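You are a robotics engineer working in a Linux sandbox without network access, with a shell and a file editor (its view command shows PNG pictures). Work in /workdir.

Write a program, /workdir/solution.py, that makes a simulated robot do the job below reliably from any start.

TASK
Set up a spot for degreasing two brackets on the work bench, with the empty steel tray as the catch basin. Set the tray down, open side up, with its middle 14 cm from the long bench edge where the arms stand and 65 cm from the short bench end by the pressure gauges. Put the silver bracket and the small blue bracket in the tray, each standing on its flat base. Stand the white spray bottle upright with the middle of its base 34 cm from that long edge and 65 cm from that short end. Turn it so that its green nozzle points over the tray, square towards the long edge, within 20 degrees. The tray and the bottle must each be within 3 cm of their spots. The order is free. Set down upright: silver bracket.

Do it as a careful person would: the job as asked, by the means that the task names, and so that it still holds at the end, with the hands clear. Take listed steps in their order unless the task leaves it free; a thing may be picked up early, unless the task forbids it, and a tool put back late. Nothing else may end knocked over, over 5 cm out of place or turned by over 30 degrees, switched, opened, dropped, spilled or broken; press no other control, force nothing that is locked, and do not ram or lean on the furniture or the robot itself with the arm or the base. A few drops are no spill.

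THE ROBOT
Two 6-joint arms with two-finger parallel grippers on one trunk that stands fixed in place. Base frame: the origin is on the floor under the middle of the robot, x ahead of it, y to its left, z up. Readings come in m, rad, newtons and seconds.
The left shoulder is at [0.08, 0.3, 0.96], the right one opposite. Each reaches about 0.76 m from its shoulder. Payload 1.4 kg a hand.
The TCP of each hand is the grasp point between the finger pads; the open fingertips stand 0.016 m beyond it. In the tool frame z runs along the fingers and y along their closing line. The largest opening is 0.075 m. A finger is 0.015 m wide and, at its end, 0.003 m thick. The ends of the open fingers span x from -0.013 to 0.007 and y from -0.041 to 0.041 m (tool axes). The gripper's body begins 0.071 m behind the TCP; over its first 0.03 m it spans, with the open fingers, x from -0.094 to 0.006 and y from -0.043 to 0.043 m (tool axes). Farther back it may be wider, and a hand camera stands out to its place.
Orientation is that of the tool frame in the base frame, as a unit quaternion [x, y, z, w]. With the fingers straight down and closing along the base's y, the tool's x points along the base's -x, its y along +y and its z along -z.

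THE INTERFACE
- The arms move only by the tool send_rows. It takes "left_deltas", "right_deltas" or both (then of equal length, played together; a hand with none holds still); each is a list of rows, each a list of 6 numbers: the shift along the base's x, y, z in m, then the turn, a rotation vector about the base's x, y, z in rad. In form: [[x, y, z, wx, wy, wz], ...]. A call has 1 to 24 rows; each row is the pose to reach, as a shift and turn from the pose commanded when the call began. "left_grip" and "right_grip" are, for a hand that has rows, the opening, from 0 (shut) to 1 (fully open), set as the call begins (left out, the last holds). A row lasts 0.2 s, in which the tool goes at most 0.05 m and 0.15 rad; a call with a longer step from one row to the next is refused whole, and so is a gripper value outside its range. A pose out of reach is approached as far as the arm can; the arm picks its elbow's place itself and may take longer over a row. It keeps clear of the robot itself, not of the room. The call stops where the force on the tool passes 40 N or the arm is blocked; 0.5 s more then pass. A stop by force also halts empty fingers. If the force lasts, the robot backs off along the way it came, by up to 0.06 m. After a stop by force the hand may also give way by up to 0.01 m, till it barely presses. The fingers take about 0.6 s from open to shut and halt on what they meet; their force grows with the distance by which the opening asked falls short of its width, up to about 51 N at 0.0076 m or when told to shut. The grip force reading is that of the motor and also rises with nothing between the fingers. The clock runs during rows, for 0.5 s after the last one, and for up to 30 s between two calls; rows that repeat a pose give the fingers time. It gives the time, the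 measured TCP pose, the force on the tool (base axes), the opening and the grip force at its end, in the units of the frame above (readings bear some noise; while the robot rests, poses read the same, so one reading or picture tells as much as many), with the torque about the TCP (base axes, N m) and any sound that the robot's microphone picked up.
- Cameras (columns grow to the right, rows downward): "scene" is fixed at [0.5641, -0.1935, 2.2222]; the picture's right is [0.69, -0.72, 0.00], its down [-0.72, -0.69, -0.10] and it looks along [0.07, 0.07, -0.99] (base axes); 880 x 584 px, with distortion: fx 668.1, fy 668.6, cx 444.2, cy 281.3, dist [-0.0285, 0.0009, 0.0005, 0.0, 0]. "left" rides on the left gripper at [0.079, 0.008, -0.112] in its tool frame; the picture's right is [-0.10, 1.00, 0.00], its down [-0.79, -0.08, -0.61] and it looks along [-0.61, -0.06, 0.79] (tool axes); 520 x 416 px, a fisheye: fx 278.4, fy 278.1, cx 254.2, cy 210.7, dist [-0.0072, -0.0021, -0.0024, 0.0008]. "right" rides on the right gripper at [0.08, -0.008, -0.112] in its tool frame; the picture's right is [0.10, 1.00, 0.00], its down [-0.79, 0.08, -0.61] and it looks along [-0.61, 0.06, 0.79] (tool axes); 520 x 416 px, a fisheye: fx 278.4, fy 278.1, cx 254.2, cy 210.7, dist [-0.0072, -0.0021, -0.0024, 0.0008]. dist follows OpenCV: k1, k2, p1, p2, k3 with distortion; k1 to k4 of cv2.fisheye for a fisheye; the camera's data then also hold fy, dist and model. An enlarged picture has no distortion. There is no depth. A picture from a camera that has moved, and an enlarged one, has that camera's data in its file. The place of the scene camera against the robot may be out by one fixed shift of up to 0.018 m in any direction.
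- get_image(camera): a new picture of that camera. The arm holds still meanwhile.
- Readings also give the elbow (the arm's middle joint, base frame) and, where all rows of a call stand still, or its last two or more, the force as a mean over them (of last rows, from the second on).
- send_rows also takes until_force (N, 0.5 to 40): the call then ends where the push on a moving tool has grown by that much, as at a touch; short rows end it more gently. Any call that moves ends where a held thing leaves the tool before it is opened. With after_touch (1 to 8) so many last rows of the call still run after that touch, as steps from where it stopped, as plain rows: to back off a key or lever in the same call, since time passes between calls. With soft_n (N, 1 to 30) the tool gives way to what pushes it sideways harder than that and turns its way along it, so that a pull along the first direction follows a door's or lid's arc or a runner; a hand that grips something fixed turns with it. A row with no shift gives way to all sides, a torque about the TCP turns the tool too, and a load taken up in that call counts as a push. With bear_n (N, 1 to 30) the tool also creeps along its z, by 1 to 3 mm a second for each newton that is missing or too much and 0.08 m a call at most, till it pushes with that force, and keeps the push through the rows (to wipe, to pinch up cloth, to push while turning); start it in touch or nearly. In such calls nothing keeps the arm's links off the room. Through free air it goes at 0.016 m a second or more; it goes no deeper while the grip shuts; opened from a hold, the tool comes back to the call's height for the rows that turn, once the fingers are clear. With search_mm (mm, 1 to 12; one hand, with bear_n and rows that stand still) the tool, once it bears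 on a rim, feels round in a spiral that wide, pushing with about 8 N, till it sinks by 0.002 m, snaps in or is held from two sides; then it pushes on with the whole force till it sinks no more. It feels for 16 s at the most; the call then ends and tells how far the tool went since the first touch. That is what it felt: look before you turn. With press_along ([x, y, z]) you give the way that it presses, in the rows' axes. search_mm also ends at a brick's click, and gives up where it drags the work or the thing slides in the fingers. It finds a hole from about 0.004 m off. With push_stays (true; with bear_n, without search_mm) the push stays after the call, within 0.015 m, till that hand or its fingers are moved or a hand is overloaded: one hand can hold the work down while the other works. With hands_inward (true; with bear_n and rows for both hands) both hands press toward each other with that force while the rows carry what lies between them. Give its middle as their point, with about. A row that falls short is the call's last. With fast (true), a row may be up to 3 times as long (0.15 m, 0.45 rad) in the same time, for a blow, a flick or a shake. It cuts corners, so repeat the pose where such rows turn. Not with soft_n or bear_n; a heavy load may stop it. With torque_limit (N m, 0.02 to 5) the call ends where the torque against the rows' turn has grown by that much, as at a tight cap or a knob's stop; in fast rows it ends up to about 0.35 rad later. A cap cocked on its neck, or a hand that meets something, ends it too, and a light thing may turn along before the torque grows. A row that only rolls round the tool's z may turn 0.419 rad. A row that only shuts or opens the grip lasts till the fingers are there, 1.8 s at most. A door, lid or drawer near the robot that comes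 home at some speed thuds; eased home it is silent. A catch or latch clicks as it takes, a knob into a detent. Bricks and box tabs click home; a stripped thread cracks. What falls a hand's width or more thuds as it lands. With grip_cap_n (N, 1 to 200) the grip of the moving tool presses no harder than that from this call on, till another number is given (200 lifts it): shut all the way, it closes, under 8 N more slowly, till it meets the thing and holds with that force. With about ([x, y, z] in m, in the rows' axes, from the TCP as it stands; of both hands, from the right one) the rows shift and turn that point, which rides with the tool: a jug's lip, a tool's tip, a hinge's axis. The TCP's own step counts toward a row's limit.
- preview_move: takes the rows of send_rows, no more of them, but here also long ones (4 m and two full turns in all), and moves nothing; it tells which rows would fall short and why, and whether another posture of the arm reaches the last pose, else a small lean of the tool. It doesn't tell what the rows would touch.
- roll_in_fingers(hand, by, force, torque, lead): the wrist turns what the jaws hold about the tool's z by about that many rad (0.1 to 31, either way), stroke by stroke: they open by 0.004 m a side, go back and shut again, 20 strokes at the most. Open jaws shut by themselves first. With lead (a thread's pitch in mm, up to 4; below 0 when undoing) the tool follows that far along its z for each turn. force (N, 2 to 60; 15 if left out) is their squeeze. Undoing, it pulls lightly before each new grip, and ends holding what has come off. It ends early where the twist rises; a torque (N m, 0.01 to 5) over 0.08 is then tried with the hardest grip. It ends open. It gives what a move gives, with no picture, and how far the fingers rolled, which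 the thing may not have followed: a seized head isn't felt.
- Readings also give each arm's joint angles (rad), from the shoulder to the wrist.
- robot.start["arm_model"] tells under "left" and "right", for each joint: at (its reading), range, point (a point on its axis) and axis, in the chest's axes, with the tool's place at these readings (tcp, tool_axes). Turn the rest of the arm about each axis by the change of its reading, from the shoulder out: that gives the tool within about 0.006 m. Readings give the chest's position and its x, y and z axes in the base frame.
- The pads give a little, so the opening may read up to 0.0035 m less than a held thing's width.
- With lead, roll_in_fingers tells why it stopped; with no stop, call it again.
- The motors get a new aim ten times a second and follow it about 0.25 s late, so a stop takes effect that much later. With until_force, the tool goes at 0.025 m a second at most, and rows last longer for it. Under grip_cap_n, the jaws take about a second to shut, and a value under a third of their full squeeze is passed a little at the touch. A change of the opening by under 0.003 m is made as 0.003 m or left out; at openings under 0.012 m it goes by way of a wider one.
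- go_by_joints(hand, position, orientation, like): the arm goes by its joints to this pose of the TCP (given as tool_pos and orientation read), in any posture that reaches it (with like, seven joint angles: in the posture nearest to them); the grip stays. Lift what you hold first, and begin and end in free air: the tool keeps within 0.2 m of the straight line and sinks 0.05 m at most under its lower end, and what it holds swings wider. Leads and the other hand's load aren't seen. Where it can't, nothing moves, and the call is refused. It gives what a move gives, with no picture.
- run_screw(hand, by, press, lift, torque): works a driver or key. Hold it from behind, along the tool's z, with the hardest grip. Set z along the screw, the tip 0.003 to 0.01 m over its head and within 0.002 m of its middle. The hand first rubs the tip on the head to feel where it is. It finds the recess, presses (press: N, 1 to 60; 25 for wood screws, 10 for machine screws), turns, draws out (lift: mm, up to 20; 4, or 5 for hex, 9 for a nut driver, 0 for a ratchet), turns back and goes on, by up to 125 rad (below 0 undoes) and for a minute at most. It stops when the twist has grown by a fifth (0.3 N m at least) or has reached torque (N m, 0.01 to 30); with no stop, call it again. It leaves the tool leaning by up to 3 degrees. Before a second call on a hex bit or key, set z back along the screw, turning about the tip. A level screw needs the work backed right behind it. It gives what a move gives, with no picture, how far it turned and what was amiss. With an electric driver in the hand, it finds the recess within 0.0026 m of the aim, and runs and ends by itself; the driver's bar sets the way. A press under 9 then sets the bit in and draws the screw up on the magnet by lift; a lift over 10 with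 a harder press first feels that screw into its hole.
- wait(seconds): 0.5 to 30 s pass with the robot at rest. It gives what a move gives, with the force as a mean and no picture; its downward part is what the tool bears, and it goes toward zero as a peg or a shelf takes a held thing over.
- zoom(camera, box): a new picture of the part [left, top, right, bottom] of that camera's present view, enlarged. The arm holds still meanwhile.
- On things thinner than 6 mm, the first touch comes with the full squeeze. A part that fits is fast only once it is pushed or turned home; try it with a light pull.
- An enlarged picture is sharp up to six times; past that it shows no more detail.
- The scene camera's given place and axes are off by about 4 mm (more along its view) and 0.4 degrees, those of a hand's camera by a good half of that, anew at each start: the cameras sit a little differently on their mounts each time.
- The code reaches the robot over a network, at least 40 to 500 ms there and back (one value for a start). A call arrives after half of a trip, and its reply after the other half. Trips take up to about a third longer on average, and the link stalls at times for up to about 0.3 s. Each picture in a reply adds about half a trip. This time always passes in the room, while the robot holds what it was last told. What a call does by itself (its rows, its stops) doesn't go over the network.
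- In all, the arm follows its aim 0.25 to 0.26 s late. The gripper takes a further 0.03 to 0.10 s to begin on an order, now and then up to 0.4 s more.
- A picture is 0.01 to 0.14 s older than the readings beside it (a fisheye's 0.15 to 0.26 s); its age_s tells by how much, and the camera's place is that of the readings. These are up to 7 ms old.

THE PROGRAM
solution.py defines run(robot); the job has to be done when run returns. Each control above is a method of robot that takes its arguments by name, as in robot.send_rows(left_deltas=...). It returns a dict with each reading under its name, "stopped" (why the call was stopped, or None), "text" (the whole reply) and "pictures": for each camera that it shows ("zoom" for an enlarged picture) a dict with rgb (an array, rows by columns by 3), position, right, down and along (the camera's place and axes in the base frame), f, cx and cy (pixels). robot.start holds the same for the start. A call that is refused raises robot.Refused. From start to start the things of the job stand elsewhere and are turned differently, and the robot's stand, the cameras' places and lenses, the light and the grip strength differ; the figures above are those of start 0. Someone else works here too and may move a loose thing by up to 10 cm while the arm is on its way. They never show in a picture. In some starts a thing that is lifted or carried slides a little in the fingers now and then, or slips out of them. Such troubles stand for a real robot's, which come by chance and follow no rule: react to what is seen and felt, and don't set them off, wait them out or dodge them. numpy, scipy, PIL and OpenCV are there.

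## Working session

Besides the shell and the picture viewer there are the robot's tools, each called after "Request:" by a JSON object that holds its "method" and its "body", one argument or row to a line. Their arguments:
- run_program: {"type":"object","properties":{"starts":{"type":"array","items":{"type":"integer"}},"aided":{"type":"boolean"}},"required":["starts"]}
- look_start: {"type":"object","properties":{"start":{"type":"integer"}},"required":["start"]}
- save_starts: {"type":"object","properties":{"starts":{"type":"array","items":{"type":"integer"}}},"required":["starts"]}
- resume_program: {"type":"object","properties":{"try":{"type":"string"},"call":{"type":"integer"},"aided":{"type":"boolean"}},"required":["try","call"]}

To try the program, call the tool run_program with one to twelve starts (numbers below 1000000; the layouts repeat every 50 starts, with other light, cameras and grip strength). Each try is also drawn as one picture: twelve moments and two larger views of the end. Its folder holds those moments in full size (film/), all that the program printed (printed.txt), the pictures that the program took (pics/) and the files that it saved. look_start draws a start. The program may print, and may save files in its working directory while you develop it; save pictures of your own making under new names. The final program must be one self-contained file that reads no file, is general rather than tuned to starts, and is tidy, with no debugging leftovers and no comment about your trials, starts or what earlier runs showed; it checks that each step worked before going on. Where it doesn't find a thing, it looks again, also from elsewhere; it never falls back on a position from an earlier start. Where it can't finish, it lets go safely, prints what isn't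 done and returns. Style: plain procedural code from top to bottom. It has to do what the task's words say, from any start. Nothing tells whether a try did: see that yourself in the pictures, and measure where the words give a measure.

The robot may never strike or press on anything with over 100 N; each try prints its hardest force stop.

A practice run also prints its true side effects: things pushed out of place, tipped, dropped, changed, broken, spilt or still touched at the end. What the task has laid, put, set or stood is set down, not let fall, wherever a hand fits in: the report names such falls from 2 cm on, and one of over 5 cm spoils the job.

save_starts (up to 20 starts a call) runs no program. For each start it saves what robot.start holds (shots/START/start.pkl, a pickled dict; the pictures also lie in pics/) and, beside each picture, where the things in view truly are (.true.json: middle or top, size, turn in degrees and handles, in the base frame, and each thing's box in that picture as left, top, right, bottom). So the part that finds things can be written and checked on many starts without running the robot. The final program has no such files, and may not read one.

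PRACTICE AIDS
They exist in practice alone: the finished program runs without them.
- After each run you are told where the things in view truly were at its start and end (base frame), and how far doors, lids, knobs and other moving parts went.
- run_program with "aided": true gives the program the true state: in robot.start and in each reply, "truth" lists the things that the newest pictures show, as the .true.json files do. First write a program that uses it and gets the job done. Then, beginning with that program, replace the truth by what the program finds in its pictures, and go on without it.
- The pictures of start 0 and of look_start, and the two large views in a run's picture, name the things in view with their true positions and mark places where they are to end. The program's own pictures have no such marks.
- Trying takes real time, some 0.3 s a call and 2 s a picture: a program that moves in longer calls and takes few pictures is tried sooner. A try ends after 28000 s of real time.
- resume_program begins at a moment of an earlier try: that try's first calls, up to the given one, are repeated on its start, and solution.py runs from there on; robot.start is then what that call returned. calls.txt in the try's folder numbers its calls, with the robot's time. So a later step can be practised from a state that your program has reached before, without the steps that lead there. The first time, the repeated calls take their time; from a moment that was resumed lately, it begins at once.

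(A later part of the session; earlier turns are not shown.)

```bash
cd /workdir/dev; cat src/20_vision.py
```

```text
# ---------------------------------------------------------------- pictures

def project(view, points):
    offset = (points - view["position"]).astype(np.float32)
    x, y, z = (offset @ np.asarray(view[axis], np.float32) for axis in ("right", "down", "along"))
    k = view.get("dist")
    if view.get("model") == "fisheye":
        radius = np.hypot(x, y) + 1e-9
        angle = np.arctan2(radius, z)
        scale = angle * np.polyval([k[3], k[2], k[1], k[0], 1], np.minimum(angle, 1.4) ** 2) / radius
        x, y = x * scale, y * scale
    else:
        x, y = x / np.maximum(z, 1e-3), y / np.maximum(z, 1e-3)
        if k is not None:
            r2 = np.minimum(x * x + y * y, 4)
            scale = 1 + r2 * (k[0] + r2 * (k[1] + r2 * k[4]))
            x, y = (x * scale + 2 * k[2] * x * y + k[3] * (r2 + 2 * x * x),
                    y * scale + 2 * k[3] * x * y + k[2] * (r2 + 2 * y * y))
    return np.stack([view["f"] * x + view["cx"], view.get("fy", view["f"]) * y + view["cy"]], -1)


def pixel_index(image, pixels):
    rows, columns = image.shape[-2:]
    return (np.clip(pixels[..., 1] + 0.5, 0, rows - 1).astype(int), np.clip(pixels[..., 0] + 0.5, 0, columns - 1).astype(int))


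def at(image, pixels):
    return image[pixel_index(image, pixels)]


def analyse(picture):
    """A picture with maps of how its colours differ from the bench's, its gradients and what it can show."""
    view = dict(picture)
    log = np.log(cv2.GaussianBlur(picture["rgb"].astype(np.float32), (0, 0), 0.7) + 8)
    yellow, red, light = (log[..., 0] + log[..., 1]) / 2 - log[..., 2], log[..., 0] - log[..., 1], log[..., 1]
    bench = (yellow > 0.4) & (abs(red) < 0.35) & (light > np.log(70))
    if bench.sum() < 200:
        bench = yellow >= np.percentile(yellow, 90)
    bench_yellow, bench_red, bench_light = (np.median(channel[bench]) for channel in (yellow, red, light))
    grey = ramp(yellow / max(bench_yellow, 0.4), 0.8, 0.5)
    dark = ramp(light - bench_light, -0.8, -1.2)
    view["light"] = light
    view["blue"] = ramp(yellow, -0.05, -0.4)
    view["green"] = ramp(bench_red - red, 0.15, 0.35) * ramp(yellow, 0.0, 0.2)
    view["pale"] = grey * (1 - dark) * (1 - view["blue"]) * (1 - view["green"])
    view["thing"] = np.maximum.reduce([grey, dark, ramp(abs(bench_red - red), 0.15, 0.35)])
    view["clutter"] = np.maximum(view["thing"], ramp(cv2.blur(red, (3, 3)) - bench_red, 0.055, 0.1))
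    view["bench"] = (1 - view["thing"]) * ramp(light - bench_light, -0.75, -0.55)
    view["gradients"] = [[cv2.Sobel(channel, cv2.CV_32F, dx, 1 - dx) / 8 for dx in (1, 0)]
                         for channel in (light, 1.5 * yellow, red)]
    view["open"] = np.zeros(light.shape, np.uint8)
    view["open"][2:-2, 2:-2] = 1
    if view.get("model") == "fisheye":
        view["open"] &= cv2.circle(np.zeros_like(view["open"]), (int(view["cx"]), int(view["cy"])), int(1.02 * view["f"]), 1, -1)
    return view


def cover(view, parts, border):
    """Mark what lies behind these convex parts as hidden."""
    for corners in parts:
        between = (corners[:, None] + corners[None]).reshape(-1, 3) / 2
        outline = cv2.convexHull(np.clip(project(view, between), -5000, 5000).round().astype(np.int32))
        cv2.fillConvexPoly(view["open"], outline, 0)
        cv2.polylines(view["open"], [outline], True, 0, 2 * border + 1)


def cover_thing(view, name, place):
    cover(view, [apply(place, part) for part in SHAPES[name]["parts"]], 2)


def visible_edges(shape, place, view):
    """Edge points of a shape that the camera can see, and the edges' normals in the picture."""
    eye = apply(np.linalg.inv(place), view["position"][None])[0]
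    points, faces = shape["points"], shape["faces"]
    facing = np.einsum("nfk,nk->nf", faces, eye - points) > 0
    sharp = np.einsum("nk,nk->n", faces[:, 0], faces[:, 1]) < 0.6
    keep = np.flatnonzero((facing[:, 0] != facing[:, 1]) | (sharp & facing[:, 0]))
    for planes in shape["planes"]:
        rays = eye - points[keep]
        rays /= np.linalg.norm(rays, axis=1, keepdims=True)
        rate = rays @ planes[:, :3].T
        depth = -(points[keep] @ planes[:, :3].T + planes[:, 3]) / np.where(abs(rate) < 1e-9, 1e-9, rate)
        enters, leaves = np.where(rate < 0, depth, 0).max(1), np.where(rate >= 0, depth, np.inf).min(1)
        keep = keep[leaves - enters < 0.001]
    step = 0.002 * shape["tangents"][keep]
    along = project(view, apply(place, points[keep] + step)) - project(view, apply(place, points[keep] - step))
    length = np.linalg.norm(along, axis=1)
    long_enough = length > 0.3 * np.median(length)
    normals = along[:, ::-1] * (1, -1) / np.maximum(length, 1e-9)[:, None]
    return points[keep][long_enough], normals[long_enough]


def edge_strength(gradients, normal_x, normal_y):
    """From 0 to 1: how clearly an edge runs across the given normal."""
    across = np.sqrt(sum((gx * normal_x + gy * normal_y) ** 2 for gx, gy in gradients))
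    along = np.sqrt(sum((gx * normal_y - gy * normal_x) ** 2 for gx, gy in gradients))
    strength = np.maximum(across - along, 0)
    return strength / (strength + 0.04)


def edge_profiles(view, pixels, normals, reach):
    offsets = np.arange(-reach, reach + 0.1, 0.5)
    samples = pixels[:, None] + offsets[:, None] * normals[:, None]
    where = [samples[..., 1], samples[..., 0]]
    gradients = [[map_coordinates(g, where, order=1) for g in pair] for pair in view["gradients"]]
    return offsets, edge_strength(gradients, normals[:, :1], normals[:, 1:]) * at(view["open"], samples)


def colour_score(shape, places, view):
    score = 0
    for points, colour, weight in shape["probes"]:
        pixels = project(view, apply(places, points))
        score = score + weight * np.where(at(view["open"], pixels), at(view[colour], pixels), 0.4).mean(-1)
    return score


def hole_score(shape, place, view):
    """From 0 to 1: whether all holes of a pale shape show as dark spots."""
    if shape["probes"][0][1] != "pale" or "holes" not in shape:
        return 0.0
    inner, outer = (at(view["light"], project(view, apply(place, rings))) for rings in shape["holes"])
    return ramp(np.percentile(outer, 25, axis=1) - np.median(inner, axis=1), 0.1, 0.5).min()


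def moved(place, pivot, change):
    """A place turned about a pivot and shifted; change is (shift, rotation vector)."""
    return pose(pivot + change[..., :3], change[..., 3:]) @ pose(-pivot) @ place


def fit_edges(shape, guess, view, pivot, slack, reaches, change=(0, 0, 0, 0, 0, 0)):
    """Move a shape from a guess, starting with a given change, until its edges lie on the picture's.

    slack is how far it may be expected to shift and turn, per axis. Returns the change.
    """
    change = np.array(change, float)
    for reach in reaches:
        places = moved(guess, pivot, change + 1e-3 * np.vstack([np.zeros(6), np.eye(6)]))
        points, normals = visible_edges(shape, places[0], view)
        pixels = project(view, apply(places, points))
        slope = np.einsum("ink,nk->ni", pixels[1:] - pixels[0], normals) / 1e-3
        offsets, strength = edge_profiles(view, pixels[0], normals, reach)
        best = (strength * np.exp(-0.4 * (offsets / reach) ** 2)).argmax(1)
        error, trust = offsets[best], strength[np.arange(len(best)), best] ** 2
        step = np.zeros(6)
        for _ in range(4):
            weight = 0.15 * trust / (1 + ((error - slope @ step) / (0.5 + 0.25 * reach)) ** 2) / (0.5 + 0.1 * reach) ** 2
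            step = np.linalg.solve(slope.T @ (weight[:, None] * slope) + np.diag(slack ** -2.0),
                                   slope.T @ (weight * error) - change / slack ** 2)
        change += step
    return change


def edge_score(shape, place, view):
    """The mean strength of a shape's edges in a picture, and the share of them in view."""
    points, normals = visible_edges(shape, place, view)
    pixels = project(view, apply(place, points))
    shown = at(view["open"], pixels) > 0
    strength = edge_profiles(view, pixels, normals, 1.0)[1].max(1)
    return strength[shown].sum() / max(shown.sum(), 1), shown.mean()


def best_distinct(shape, spots, scores, count):
    """The best rows of spots (place, then yaw) that are not mere neighbours of a better one."""
    scores, chosen = scores.copy(), []
    while len(chosen) < count and len(scores) and scores.max() > -np.inf:
        spot = spots[scores.argmax()]
        chosen.append(spot)
        near = np.linalg.norm(spots[:, :-1] - spot[:-1], axis=1) < 2.6 * shape["step"]
        scores[near & (abs(wrap(spots[:, -1] - spot[-1], shape["period"])) < 0.4)] = -np.inf
    return chosen


def search_near(shape, view, guess, pivot, slack):
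    """Find a shape near a guess, within some twice the slack. Returns its place and a quality from 0 to 1."""
    step = max(0.6 * shape["step"], slack[0] / 8)
    step_px = step * view["f"] / np.linalg.norm(guess[:3, 3] + (0, 0, 0.7 * shape["height"]) - view["position"])
    angles = np.arange(8) * np.pi / 8
    spread = np.ones((2 * int(0.5 * step_px + 0.5) + 1,) * 2, np.uint8)
    edges = np.array([cv2.blur(cv2.dilate(edge_strength(view["gradients"], np.cos(a), np.sin(a)).astype(np.float32),
                                          spread), spread.shape) for a in angles])
    edges[:, view["open"] == 0] = 0.25
    shifts = step * grid(*(np.arange(-count, count + 1) for count in (2.5 * slack[:3] / step).astype(int)))
    shifts = shifts[np.linalg.norm(shifts / slack[:3], axis=1) < 2.6]
    turns = int(min(2 * slack[5], shape["period"] / 2) / 0.11)
    spots, scores = [], []
    for turn in 0.11 * np.arange(-turns, turns + 1):
        changes = np.c_[shifts, np.tile((0, 0, turn), (len(shifts), 1))]
        points, normals = visible_edges(shape, moved(guess, pivot, np.array([0, 0, 0, 0, 0, turn])), view)
        bins = np.round(np.arctan2(normals[:, 1], normals[:, 0]) * 8 / np.pi).astype(int) % 8
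        places = moved(guess, pivot, changes)
        pixels = project(view, apply(places, points[::2]))
        scores.append(edges[(bins[::2],) + pixel_index(edges, pixels)].mean(1) + 0.3 * colour_score(shape, places, view)
                      - 0.004 * ((changes / slack) ** 2).sum(1))
        spots.append(changes[:, [0, 1, 2, 5]])
    best, best_quality = guess, 0.0
    reaches = np.maximum(np.array([2.5, 2, 1.5, 1.2, 1, 0.7, 0.5, 0.3, 0.2]) * step_px, 2).round()
    for x, y, z, turn in best_distinct(shape, np.vstack(spots), np.concatenate(scores), 8 if slack[2] > 0.001 else 4):
        change = fit_edges(shape, guess, view, pivot, slack, reaches, (x, y, z, 0, 0, turn))
        place = moved(guess, pivot, change)
        strength, shown = edge_score(shape, place, view)
        looks = max(colour_score(shape, place, view), hole_score(shape, place, view))
        quality = (0.7 * strength + 0.3 * looks) * ramp(shown, 0.1, 0.4) - 0.004 * ((change / slack) ** 2).sum()
        if quality > best_quality:
            best, best_quality = place, float(quality)
    return best, best_quality


def on_bench(turn):
    """The slack of a thing that stands on the bench and may be turned by about so much."""
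    return np.array([0.014, 0.014, 1e-4, 1e-3, 1e-3, turn])


def search_bench(name, view, bench):
    """The likeliest places of a thing on the near part of the bench, judged by colour."""
    shape = SHAPES[name]
    step = 1.25 * shape["step"]
    spots = apply(bench, grid(np.arange(0, 0.4 if name in BRACKETS else 0.56, step), np.arange(0.1, BENCH_LENGTH - 0.05, step), (0,)))
    points, colour, _ = shape["probes"][0]
    pixels = project(view, spots + (0, 0, points[0, 2]))
    around = cv2.dilate(view[colour], np.ones((3, 3), np.uint8))
    spots = spots[(at(around, pixels) > 0.4) & (at(view["open"], pixels) > 0), :2]
    yaws = np.arange(0, shape["period"], 0.17)
    scores = [colour_score(shape, standing(*spots.T, yaw), view) for yaw in yaws]
    spots = np.vstack([np.c_[spots, np.full(len(spots), yaw)] for yaw in yaws])
    found = []
    for spot in best_distinct(shape, spots, np.concatenate(scores), 8):
        start = standing(*spot)
        place = moved(start, start[:3, 3], fit_edges(shape, start, view, start[:3, 3], on_bench(0.5), (3, 2, 2)))
        found.append((colour_score(shape, place, view) + 0.5 * edge_score(shape, place, view)[0], place))
    return [place for _, place in sorted(found, key=lambda pair: -pair[0])]


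def from_above(view, image, origin, size, cell):
    """An image redrawn on a level grid at bench height; rows run along the origin's x."""
    x, y = np.arange(0, size[0], cell), np.arange(0, size[1], cell)
    pixels = project(view, apply(origin, grid(x, y, (0,)))).reshape(len(x), len(y), 2).astype(np.float32)
    return cv2.remap(image, pixels[..., 0], pixels[..., 1], cv2.INTER_LINEAR)


def find_bench(view):
    """The bench's corner between the long edge and the gauge end, the scene camera's error, and whether an end shows.

    The known size of the bench tells how high and how tilted the camera really is.
    """
    cell, origin, size = 0.004, standing(0.1, -1.6, 0), (1.7, 3.2)
    seen = from_above(view, view["open"].astype(np.float32), origin, size, cell) > 0.99
    top = ((from_above(view, view["bench"], origin, size, cell) > 0.5) & seen).astype(np.uint8)
    count, labels, stats, _ = cv2.connectedComponentsWithStats(cv2.morphologyEx(top, cv2.MORPH_OPEN, np.ones((3, 3))))
    if count < 2:
        return None
    top = (labels == 1 + stats[1:, cv2.CC_STAT_AREA].argmax()).astype(np.float32)
    soft = cv2.GaussianBlur(top, (0, 0), 2)
    rim = (top > cv2.erode(top, np.ones((3, 3)))) & (cv2.erode(seen.astype(np.uint8), np.ones((9, 9))) > 0)
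    points = np.argwhere(rim) * cell + origin[:2, 3]
    inward = np.stack([cv2.Sobel(soft, cv2.CV_32F, dx, 1 - dx)[rim] for dx in (0, 1)], -1)
    inward /= np.linalg.norm(inward, axis=1, keepdims=True) + 1e-9
    inside = np.argwhere(top > 0) * cell + origin[:2, 3]

    def border(heading):
        """Where the bench begins along a heading, and over what length that border shows."""
        way = np.array([np.cos(heading), np.sin(heading)])
        first = np.percentile(inside @ way, 0.1)
        offsets = (points @ way)[inward @ way > 0.95]
        support = [(np.sum(abs(offsets - offset) < 0.005) * cell, offset) for offset in first + np.arange(-0.02, 0.03, 0.002)]
        return max(support)

    yaw = max(np.arange(-0.3, 0.3, 0.005), key=lambda heading: border(heading)[0])
    (edge_length, edge), (end_length, end), (far_length, far_end) = (border(yaw + turn) for turn in (0, np.pi / 2, -np.pi / 2))
    if edge_length < 0.2:
        return None
    end_seen = max(end_length, far_length) > 0.16
    if not end_seen:
        end -= 0.05
    elif end_length <= 0.16:
        end = -far_end - BENCH_LENGTH
    rough = standing(0, 0, yaw) @ pose((edge, end, 0))
    slack = np.array([0.05, 0.05, 0.012, 0.007, 0.007, 0.05])
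    shape = BENCH_SHAPE if end_seen else LONG_EDGES
    seen_at = moved(rough, view["position"], fit_edges(shape, rough, view, view["position"], slack, (12, 10, 8, 6, 4, 3, 2, 2)))
    middle = np.array([[0.2, 0.85, 0]])
    level = standing(0, 0, yaw_of(seen_at))
    level[:2, 3] = (apply(seen_at, middle) - apply(level, middle))[0, :2]
    return level, level @ np.linalg.inv(seen_at), end_seen


def thin_outlines(view, bench, cell):
    """The outlines of thin things, such as tools, that lie near the bench's gauge end, as gradients on a level grid."""
    area = bench @ pose((0.03, 0.05, 0)), (0.8, 0.65), cell
    taken = from_above(view, view["bench"] * view["open"].astype(np.float32), *area) < 0.7
    bulky = cv2.morphologyEx(np.pad(taken, 20, "edge").astype(np.uint8), cv2.MORPH_OPEN, np.ones((15, 15)))[20:-20, 20:-20]
    clear = cv2.dilate(bulky, np.ones((27, 27))) == 0
    light = cv2.GaussianBlur(from_above(view, view["light"], *area), (0, 0), 1.5)
    gradients = [weight * clear * np.clip(cv2.Sobel(light, cv2.CV_32F, dx, 1 - dx), -0.4, 0.4) for dx, weight in ((0, 0.25), (1, 1))]
    return np.dstack(gradients).astype(np.float32)


def end_offset(view, scene, bench):
    """How far along the bench its gauge end lies from where it is guessed, going by a hand's view; or None.

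    The bench's outline places the hand camera, and thin things that both cameras show tie that to the scene.
    """
    slack, eye = np.array([0.02, 0.1, 0.015, 0.04, 0.04, 0.04]), view["position"]
    best, best_quality = None, 0.68
    for start in np.random.default_rng(0).normal(size=(80, 6)) * slack * (0, 0.8, 0, 0.8, 0.8, 0.8):
        change = fit_edges(BENCH_END, bench, view, eye, slack, (20, 16, 12, 8, 6, 4, 3, 2, 2), start)
        strength, shown = edge_score(BENCH_END, moved(bench, eye, change), view)
        quality = strength * ramp(shown, 0.2, 0.4) - 0.004 * ((change / slack) ** 2).sum()
        if quality > best_quality:
            best, best_quality = moved(bench, eye, change), quality
    if best is None:
        return None
    placed, cell = corrected(view, bench @ np.linalg.inv(best)), 0.002
    wide = np.pad(thin_outlines(scene, bench, cell), ((10, 10), (120, 120), (0, 0)))
    match = cv2.matchTemplate(wide, thin_outlines(placed, bench, cell), cv2.TM_CCORR).max(0)
    offsets, by_arm = cell * np.arange(-120, 121), (eye - placed["position"]) @ bench[:3, 1]
    return offsets[(np.maximum(match, 12.0) * np.exp(-0.5 * ((offsets - by_arm) / 0.06) ** 2)).argmax()]


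def corrected(picture, correction):
    """A picture whose camera is moved by a rigid correction."""
    picture = dict(picture, position=apply(correction, np.asarray(picture["position"])[None])[0])
    for axis in ("right", "down", "along"):
        picture[axis] = correction[:3, :3] @ picture[axis]
    return picture
```

```bash
cd /workdir/dev; cat src/30_arm.py; sed -n 1,230p src/40_plan.py
```

```text
# ---------------------------------------------------------------- the arms and the room they need

# Joints are heading, shoulder, elbow bend, wrist pitch, wrist yaw and roll.
UPPER_ARM, FOREARM, FOREARM_KINK, WRIST_LINK = 0.264, 0.2522, 0.2402, 0.074
WRIST_TO_TCP = np.array([0.0441, 0, 0.1663])
LINK_TO_TOOL = pose(turn=(0, np.pi / 2, 0))
JOINT_LOW = np.array([-1.5, -1.45, -9.0, -1.536, -1.536, -2.059])
JOINT_HIGH = np.array([1.5, 2.05, 2.8, 1.536, 1.536, 2.059])
CAMERA = np.array([0.079, 0, -0.112])
FULL_OPENING = 0.075


def arm_base(hand):
    return np.array([0.06, 0.3 if hand == "left" else -0.3, 0.96])


def arm_frames(hand, joints):
    """Poses of the elbow, the wrist and the tool."""
    heading, shoulder, bend, pitch, yaw, roll = np.moveaxis(joints, -1, 0)
    elbow = (pose(arm_base(hand), vector(0, 0, heading)) @ pose((0.02, 0, 0), vector(0, shoulder, 0))
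             @ pose((0, 0, UPPER_ARM), vector(0, bend, 0)))
    wrist = elbow @ pose((0, 0, FOREARM), vector(0, FOREARM_KINK - np.pi / 2 + pitch, 0))
    tool = wrist @ pose((WRIST_LINK, 0, 0), vector(0, 0, yaw)) @ pose(turn=vector(roll, 0, 0))
    return elbow, wrist, tool @ LINK_TO_TOOL @ pose(WRIST_TO_TCP)


def jacobian(hand, joints):
    tools = arm_frames(hand, joints + 1e-4 * np.vstack([np.zeros(6), np.eye(6)]))[2]
    return np.array([twist(tools[0], tool) for tool in tools[1:]]).T / 1e-4


def solve_arm(hand, tools):
    """Joints for tool poses, and the strain there: 0 when easy, infinite when out of reach."""
    centre = tools[..., :3, 3] - tools[..., :3, :3] @ WRIST_TO_TCP - arm_base(hand)
    heading = np.arctan2(centre[..., 1], centre[..., 0])
    link = pose(turn=vector(0, 0, -heading)) @ tools @ LINK_TO_TOOL.T
    dip = np.arctan2(-link[..., 2, 0], link[..., 0, 0])
    out = np.hypot(centre[..., 0], centre[..., 1]) - 0.02 - WRIST_LINK * np.cos(dip)
    up = centre[..., 2] + WRIST_LINK * np.sin(dip)
    span = np.hypot(out, up)
    bend = np.arccos(np.clip((span ** 2 - UPPER_ARM ** 2 - FOREARM ** 2) / (2 * UPPER_ARM * FOREARM), -1, 0.985))
    shoulder = np.arctan2(out, up) - np.arctan2(FOREARM * np.sin(bend), UPPER_ARM + FOREARM * np.cos(bend))
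    joints = np.stack([heading, shoulder, bend, wrap(dip - shoulder - bend - FOREARM_KINK + np.pi / 2),
                       np.arcsin(np.clip(link[..., 1, 0], -1, 1)), np.arctan2(-link[..., 1, 2], link[..., 1, 1])], -1)
    spare_turn = np.minimum(joints - JOINT_LOW, JOINT_HIGH - joints)
    spare_reach = UPPER_ARM + FOREARM - span
    strain = (2 * (ramp(spare_turn, 0.3, 0) ** 2).sum(-1) + 3 * ramp(spare_reach, 0.035, 0) ** 2
              + 2 * ramp(abs(joints[..., 4]), 0.7, 1.4) ** 2)
    return joints, np.where((spare_turn.min(-1) > 0.05) & (spare_reach > 0.003) & (abs(joints[..., 4]) < 1.35), strain, np.inf)


def hand_balls(opening):
    """Balls (x, y, z, radius) in the tool frame that fill the hand."""
    balls = []
    for z, back, thick in ((0.014, -0.013, 0.003), (0.004, -0.018, 0.006), (-0.008, -0.024, 0.011), (-0.022, -0.032, 0.016),
                           (-0.04, -0.045, 0.022), (-0.06, -0.075, 0.03)):
        for x in np.linspace(back + thick / 2, 0.007 - thick / 2, 3):
            balls += [(x, side * (opening + thick) / 2, z, thick / 2) for side in (-1, 1)]
    wide = max(0.028, opening / 2 + 0.022)
    balls += [(x, y, -0.087, 0.016) for x in (-0.079, -0.044, -0.009) for y in np.linspace(-wide, wide, 5)]
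    balls += [(-0.044, 0, z, 0.036) for z in (-0.125, -0.166)]
    balls += [(*CAMERA, 0.016), (0.05, 0, -0.123, 0.008), (0.02, 0, -0.134, 0.008)]
    return np.array(balls)


def arm_balls(hand, tools, opening):
    """Centres and radii of balls that fill the hand, the wrist and the forearm."""
    balls = hand_balls(opening)
    elbow, wrist, _ = arm_frames(hand, solve_arm(hand, tools)[0])
    centres = [apply(tools, balls[:, :3]), apply(wrist, np.array([(0, 0, 0), (WRIST_LINK, 0, 0.06)])),
               apply(elbow, vector(0, 0, np.linspace(0, 0.2, 4)))]
    return np.concatenate(centres, -2), np.r_[balls[:, 3], np.full(6, 0.042)]


def thing_balls(name):
    """Points along the edges of a thing's boxes."""
    points = []
    for low, high in SHAPES[name]["boxes"]:
        x, y = (np.linspace(a, b, int((b - a) / 0.025) + 2) for a, b in zip(low[:2], high[:2]))
        points.append(block(x, y, (low[2], high[2])))
    return np.vstack(points)


def box_gap(points, low, high):
    beyond = np.maximum(np.subtract(low, points), points - high)
    return np.linalg.norm(np.maximum(beyond, 0), axis=-1) + np.minimum(beyond.max(-1), 0)


def gap_to_things(world, centres, radii, ignore):
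    """Per ball: the distance to the job's things and to whatever else is on the bench."""
    local = apply(np.linalg.inv(world["bench"]), centres)
    gaps = np.full(centres.shape[:-1], 0.1)
    for height, distances in world["clutter"]:
        level = at(distances, local[..., 1::-1] / CLUTTER_CELL + CLUTTER_BORDER)
        above = local[..., 2] - height
        gaps = np.minimum(gaps, np.where(above > 0, np.hypot(np.maximum(level, 0), above), level) - radii)
    for name, place in world["places"].items():
        if name in ignore:
            continue
        local = apply(np.linalg.inv(place), centres)
        near = (np.hypot(local[..., 0], local[..., 1]) < SHAPES[name]["radius"] + 0.1) & (local[..., 2] < SHAPES[name]["height"] + 0.1)
        gap = np.min([box_gap(local[near], low, high) for low, high in SHAPES[name]["boxes"]], 0)
        gaps[near] = np.minimum(gaps[near], gap - np.broadcast_to(radii, near.shape)[near])
    return gaps


def arm_gap(world, hand, tools, opening, ignore=()):
    """The least distance from an arm to anything. The fingertips may come close to the bench."""
    centres, radii = arm_balls(hand, tools, opening)
    gaps = gap_to_things(world, centres, radii, ignore)
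    bench = box_gap(apply(np.linalg.inv(world["bench"]), centres), (0, 0, -1), (BENCH_DEPTH, BENCH_LENGTH, 0))
    trunk = np.minimum(box_gap(centres, (-0.3, -0.48, 0), (0.14, 0.48, 0.92)),
                       box_gap(centres, arm_base(hand) - (0.05, 0.05, 0.1), arm_base(hand) + (0.07, 0.05, 0.05)))
    fingertip = np.arange(len(radii)) < 18
    return np.minimum(gaps, np.minimum(bench + 0.014 * fingertip, trunk) - radii).min(-1)


def crowding(gap):
    """The cost of passing something at this distance."""
    return np.where(gap > -0.002, 4 * ramp(gap, 0.022, 0.002) ** 2 + 6 * ramp(gap, 0.004, -0.002), np.inf)


CLUTTER_CELL, CLUTTER_BORDER = 0.004, 25


def map_clutter(view, bench):
    """Distance maps to everything on the bench that the view leaves uncovered, as (height, map).

    Heights can't be seen from above: small things count as low, large equipment as tall.
    """
    maps = []
    for height, colour, least_area in ((0.045, "clutter", 1.5e-4), (0.33, "thing", 60e-4)):
        other = from_above(view, (view[colour] * view["open"]).astype(np.float32), bench, (BENCH_DEPTH, BENCH_LENGTH), CLUTTER_CELL) > 0.3
        other[:3] = False
        other = cv2.morphologyEx(np.pad(other, CLUTTER_BORDER).astype(np.uint8), cv2.MORPH_OPEN, np.ones((2, 2)), anchor=(0, 0))
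        _, labels, stats, _ = cv2.connectedComponentsWithStats(other)
        taken = stats[:, cv2.CC_STAT_AREA][labels] * other * CLUTTER_CELL ** 2 > least_area
        outside, inside = (cv2.distanceTransform(mask.astype(np.uint8), cv2.DIST_L2, 5) for mask in (~taken, taken))
        maps.append((height, np.minimum(outside - inside, 1000) * CLUTTER_CELL))
    return maps


# ---------------------------------------------------------------- planning

FINGERS_DOWN = pose(turn=(0, np.pi, 0))
LIFTS = np.array([0.016, 0.042, 0.056, 0.075])
CARRY_HEIGHTS = {BOTTLE: np.zeros(1), TRAY: LIFTS, SILVER: LIFTS, BLUE: LIFTS}


def leaning(heading, pitch, lean=0.0):
    """A tool pointing down, pitched towards a heading and leaned sideways."""
    return pose(turn=(0, 0, heading)) @ pose(turn=(lean, 0, 0)) @ pose(turn=(0, -pitch, 0)) @ FINGERS_DOWN


def pinch(spot, tip_height, turn, opening):
    """A tool whose fingertips stand over a spot with their lowest corner at a height."""
    corners = apply(turn, block((-0.013, 0.007), (-opening / 2, opening / 2), (0.016,)))
    middle = apply(turn, np.array([(-0.004, 0, 0.002)]))[0]
    return pose((spot[0] - middle[0], spot[1] - middle[1], tip_height - corners[:, 2].min())) @ turn


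def list_grasps(name):
    """Ways to hold a thing, in its own frame.

    Each has the tool's pose before and after the shutting fingers have turned the thing,
    the opening, a cost, and whether the thing can be set down upright from it.
    """
    grasps = []
    if name == BOTTLE:
        for pitch, skew in grid(np.radians((88, 94, 100, 106)), np.radians((-10, 0, 10))):
            tool = pose((0.004, 0, 0.2)) @ leaning(np.pi + skew, pitch)
            grasps.append((tool, tool, FULL_OPENING, 0.3 * abs(pitch - 1.64) + 8 * abs(skew), True))
    elif name == TRAY:
        walls = [((along, side * 0.0598), 0.0, 0.3 + 20 * abs(along)) for side in (-1, 1) for along in (-0.06, -0.03, 0, 0.03, 0.06)]
        walls += [((side * 0.0972, along), np.pi / 2, 1.5 + 30 * abs(along)) for side in (-1, 1)
                  for along in (-0.034, -0.027, -0.014, 0, 0.014, 0.027, 0.034)]
        for spot, heading, cost in walls:
            for flip, pitch, opening in grid((0, np.pi), np.radians((-24, -12, 0, 12, 24, 35, 44, 50, 54, 57)), (0.036, 0.024)):
                tool = pinch(spot, np.interp(pitch, (0.87, 1.0), (0.007, 0.011)), leaning(heading + flip, pitch), opening)
                grasps.append((tool, tool, opening, cost + 0.8 * (pitch - 0.2) ** 2 + 80 * (0.036 - opening), True))
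    else:
        for flip, pitch, skew, lean, opening in grid((0, np.pi), np.radians((-36, -24, -12, 0, 12, 24, 35, 45, 52, 57)),
                                                     np.radians((-40, -25, -10, 0, 10, 25, 40)),
                                                     np.radians((-24, -16, -8, 0, 8, 16, 24)), (0.052, 0.068)):
            if (opening < 0.06 and max(abs(skew), abs(lean)) > 0.2) or (abs(skew) > 0.5 and abs(lean) > 0.2):
                continue
            tool = pinch((0, 0), 0.009, leaning(flip + skew, pitch, lean), opening)
            cost = 0.8 * (pitch - 0.2) ** 2 + 5 * abs(skew) + 12 * abs(lean) + 4 * (abs(skew) > 0.5) + 4 * (abs(lean) > 0.35)
            turned = skew if abs(skew) < 0.5 else 0.0
            grasps.append((tool, pose(turn=(0, 0, -turned)) @ tool, opening, cost, abs(lean) < 0.2))
    return grasps


def list_lying_grasps():
    """Ways to hold a fallen bracket: by the rim of its upper ear to tip it up, or across to shift it."""
    grasps = []
    for side, slant in grid((-1, 1), np.radians((12, 22, 32, 42, 50, 56, 65, 75, 85))):
        tool = pose((0, 0.011, 0.024)) @ leaning(-side * np.pi / 2, side * (np.pi / 2 - slant)) @ pose((0.004, 0, -0.006))
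        grasps.append((tool, tool, 0.056, 0.0, True))
    middle = np.linalg.inv(ON_SIDE) @ pose((0, -0.019, -0.003))
    return grasps + [(middle @ tool, middle @ hold, FULL_OPENING, cost + 3, False)
                     for tool, hold, opening, cost, _ in list_grasps(SILVER) if opening > 0.06]


def list_hooks():
    """Places for the fingertips just over the inside of one of the tray's long walls."""
    hooks = []
    for side, along, skew in grid((-1, 1), np.linspace(-0.07, 0.07, 5), np.radians((-30, -15, 0, 15, 30))):
        for pitch, inset in zip(np.radians((44, 50, 54, 57)), (0.014, 0.014, 0.011, 0.007)):
            tool = pinch((along, side * (0.0585 - inset)), 0.027, leaning(skew - side * np.pi / 2, pitch), 0.016)
            hooks.append((tool, tool, 0.016, 10 * abs(along) + 2 * abs(skew) + 4 * (pitch - 0.7), False))
    return hooks


def as_table(grasps):
    return dict(zip(("tools", "holds", "openings", "costs", "upright"), map(np.array, zip(*grasps))))


def grasps_of(world, name):
    return LYING_GRASPS if is_lying(world["places"][name]) else GRASPS[name]


GRASPS = {name: as_table(list_grasps(name)) for name in SHAPES}
LYING_GRASPS, HOOKS = as_table(list_lying_grasps()), as_table(list_hooks())
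STAND_OFFS = {BOTTLE: (0.125, 0.085, 0.04), TRAY: (0.085, 0.04), SILVER: (0.09, 0.045), BLUE: (0.09, 0.045)}
RELEASE_OPENINGS = {BOTTLE: 0.075, TRAY: 0.03, SILVER: 0.046, BLUE: 0.046}


def backed_off(tools, distance):
    return tools @ pose(vector(0, 0, -np.asarray(distance)))


def approach_lines(name, tools):
    """Tool poses along the straight way in to each grasp; the new axis comes last but two."""
    return backed_off(tools[..., None, :, :], np.linspace(0, STAND_OFFS[name][0], 5))


def reach_cost(name, hand, tools):
    """The strain of reaching a grasp along its line and of lifting from it."""
    poses = np.stack([tools, pose((0, 0, LIFTS[0])) @ tools, backed_off(tools, STAND_OFFS[name][0])], -3)
    return solve_arm(hand, poses)[1] @ (0.6, 0.3, 0.1)


def pick_costs(world, name, hand, grasps, failures):
    """How hard it is to get to each of some grasps; those that have failed before cost more."""
    tools = world["places"][name] @ grasps["tools"]
    costs = grasps["costs"] + reach_cost(name, hand, tools)
    for opening in np.unique(grasps["openings"]):
        some = np.isfinite(costs) & (grasps["openings"] == opening)
        if some.any():
            costs[some] += crowding(arm_gap(world, hand, approach_lines(name, tools[some]), opening).min(-1))
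    for failed in failures:
        if (failed["name"], failed["hand"]) == (name, hand):
            costs += 2.0 * (grasps["tools"] == failed["grasp"]).all((1, 2))
    return costs


def in_tray(world, name, border=0.0):
    """Whether a bracket's plate lies inside the tray's walls, with a border to spare."""
    if TRAY not in world["places"] or name not in world["places"]:
        return False
    corners = apply(np.linalg.inv(world["places"][TRAY]) @ world["places"][name], SHAPES[name]["parts"][0])
    return bool((abs(corners[:, :2]) < (0.097 - border, 0.059 - border)).all())


def riders(world, name):
    """What moves along when a thing is moved."""
    return [name] + [other for other in BRACKETS if name == TRAY and in_tray(world, other, -0.01)]


def spot_pose(world, name):
    if name == BOTTLE:
        return world["bench"] @ pose((*BOTTLE_SPOT, 0), (0, 0, np.pi))
    return world["bench"] @ pose((*TRAY_SPOT, 0), (0, 0, np.pi / 2))


def final_places(world, name):
    """The places in which a thing is done, and a cost for each."""
    if name == BOTTLE:
        short, turn = grid((0, 0.004, 0.008, 0.012, 0.016, 0.02), np.radians((-6, 0, 6))).T
        return spot_pose(world, name) @ pose(vector(short, 0, 0), vector(0, 0, turn)), 130 * short + 5 * abs(turn)
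    if name == TRAY:
        turn = np.arange(24) * np.pi / 12
        return spot_pose(world, name) @ pose(turn=vector(0, 0, turn)), 6 * abs(wrap(turn, np.pi))
    along, turn = grid((-0.052, -0.044, -0.03, 0.03, 0.044, 0.052), np.arange(24) * np.pi / 12).T
    local = pose(vector(along, 0, TRAY_FLOOR), vector(0, 0, turn))
    corners = apply(local, SHAPES[name]["parts"][0])
    room = np.minimum(((0.094, 0.057) - abs(corners[..., :2])).min((1, 2)), 2 * abs(corners[..., 0]).min(1) + 0.004)
    places = world["places"][TRAY] @ local
    costs = crowding(room) + 25 * abs(abs(along) - 0.046)
    for other in BRACKETS:
        if other != name and other in world["places"] and not in_tray(world, other):
            nearer = apart(places, world["places"][other]) < apart(world["places"][TRAY], world["places"][other])
            costs = costs + 1.5 * nearer
    return places, costs


def bench_places(world, name):
    """A grid of upright places on the near part of the bench that show from above and leave the others' spots free."""
    x, y, turn = grid(np.arange(SHAPES[name]["radius"] * 0.7 + 0.03, 0.3, 0.04), np.arange(0.35, 1.52, 0.04), np.arange(12) * np.pi / 6).T
    places = world["bench"] @ pose(vector(x, y, 0), vector(0, 0, turn))
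    middle = np.array(world["scene"]["open"].shape[::-1]) / 2
    places = places[(abs(project(world["scene"], places[:, :3, 3]) - middle) < middle - 40).all(1)]
    for other in (BOTTLE, TRAY):
        if other != name:
            places = places[apart(places, spot_pose(world, other)) > SHAPES[name]["radius"] + SHAPES[other]["radius"] + 0.02]
    return places


def resting_places(world, name, final):
    """Places on the bench from which the next grasp finishes the job, and a cost for each."""
    places, grasps = bench_places(world, name), GRASPS[name]
    onward = np.full(len(places), np.inf)
    plain = np.flatnonzero(grasps["upright"] & (grasps["costs"] < grasps["costs"].min() + (0.5 if name in BRACKETS else 1.6)))
    for hand in HANDS:
        tools = grasps["holds"][plain]
        finish = (reach_cost(name, hand, final[0][:, None] @ tools) + final[1][:, None]).min(0) + grasps["costs"][plain]
        for index in np.argsort(finish)[:12]:
            onward = np.minimum(onward, finish[index] + reach_cost(name, hand, places @ tools[index]))
    return places, 5 + onward + 2 * apart(places, final[0][0]) + 3 * (apart(places, world["places"][name]) < 0.03)


def set_down_cost(world, name, hand, grasp, places):
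    """The crowding met in setting a thing down at each place, opening the hand and backing off."""
    lines = approach_lines(name, places @ grasp)
    moving = riders(world, name)
    hand_gap = arm_gap(world, hand, lines, RELEASE_OPENINGS[name], moving).min(-1)
    own_gap = gap_to_things(world, apply(places, thing_balls(name)), 0.0, moving).min(-1)
    return crowding(hand_gap) + crowding(own_gap)


def plan_carry(world, name, hand, grasp, start, goal):
    """The lowest, freest way to carry a held thing from over one place to over another, or None."""
    moving, heights = riders(world, name), CARRY_HEIGHTS[name]
    own = thing_balls(name) - (0, 0, 0.008 if name == TRAY else 0)
    opening = 0.004 if name == TRAY else 0.03
    height_costs = 30 * (heights - heights[0]) + 6 * (heights > 0.05)

    def gaps(places):
        return np.minimum(arm_gap(world, hand, places @ grasp, opening, moving),
                          gap_to_things(world, apply(places, own), 0.0, moving).min(-1))

    a, b = start[:2, 3], goal[:2, 3]
    share = np.linspace(0, 1, int(np.linalg.norm(b - a) / 0.018) + 7)
    sideways = (b - a)[::-1] * (1, -1) / max(np.linalg.norm(b - a), 1e-6)
    turn = wrap(yaw_of(goal) - yaw_of(start))
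    tilts = pose(turn=np.linspace(*(twist(standing(0, 0, yaw_of(end)), end)[3:] @ standing(0, 0, yaw_of(end))[:3, :3]
                                    for end in (start, goal)), len(share)))
    tilts[:, 2, 3] = -apply(tilts, thing_balls(name))[..., 2].min(1)
    inward = np.linalg.inv(world["bench"])[0]
    least_at_start = min(gaps(start) - 0.004, 0.006)
    best, best_cost = None, np.inf
    for aside, where, sweep in [(aside, where, sweep) for aside in (0, -0.05, 0.05, -0.1, 0.1, -0.16, 0.16)
                                for where in ((0.5, 0.15, 0.85) if aside else (0.5,))
                                for sweep in (turn, turn - np.copysign(2 * np.pi, turn))]:
        detour = 5 * abs(aside) + 0.2 * abs(sweep)
        if detour >= best_cost:
            continue
        xy = a + share[:, None] * (b - a) + np.interp(share, (0, where, 1), (0, aside, 0))[:, None] * sideways
        places = standing(xy[:, :1], xy[:, 1:], yaw_of(start) + share[:, None] * sweep, heights) @ tilts[:, None]
        strain = solve_arm(hand, places @ grasp)[1]
        if not np.isfinite(strain.min(1)).all() or (places[..., 3] @ inward).min() < min(start[:, 3] @ inward - 0.002, 0.05):
            continue
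        gap = gaps(places)
        least = np.minimum(least_at_start + 0.25 * np.linalg.norm(xy - a, axis=1), 0.006)[:, None]
        costs = 0.2 * strain + np.where(gap > least, 4 * ramp(gap, 0.018, 0.002) ** 2, np.inf) + height_costs
        level = np.pad(costs.argmin(1), 1)
        steps = np.arange(len(share))
        raised = np.maximum.reduce([level[:-2], level[1:-1], level[2:]])
        level = np.where(np.isfinite(costs[steps, raised]), raised, level[1:-1])
        cost = detour + costs[steps, level].mean() + 0.5 * costs[steps, level].max()
        if cost < best_cost:
```

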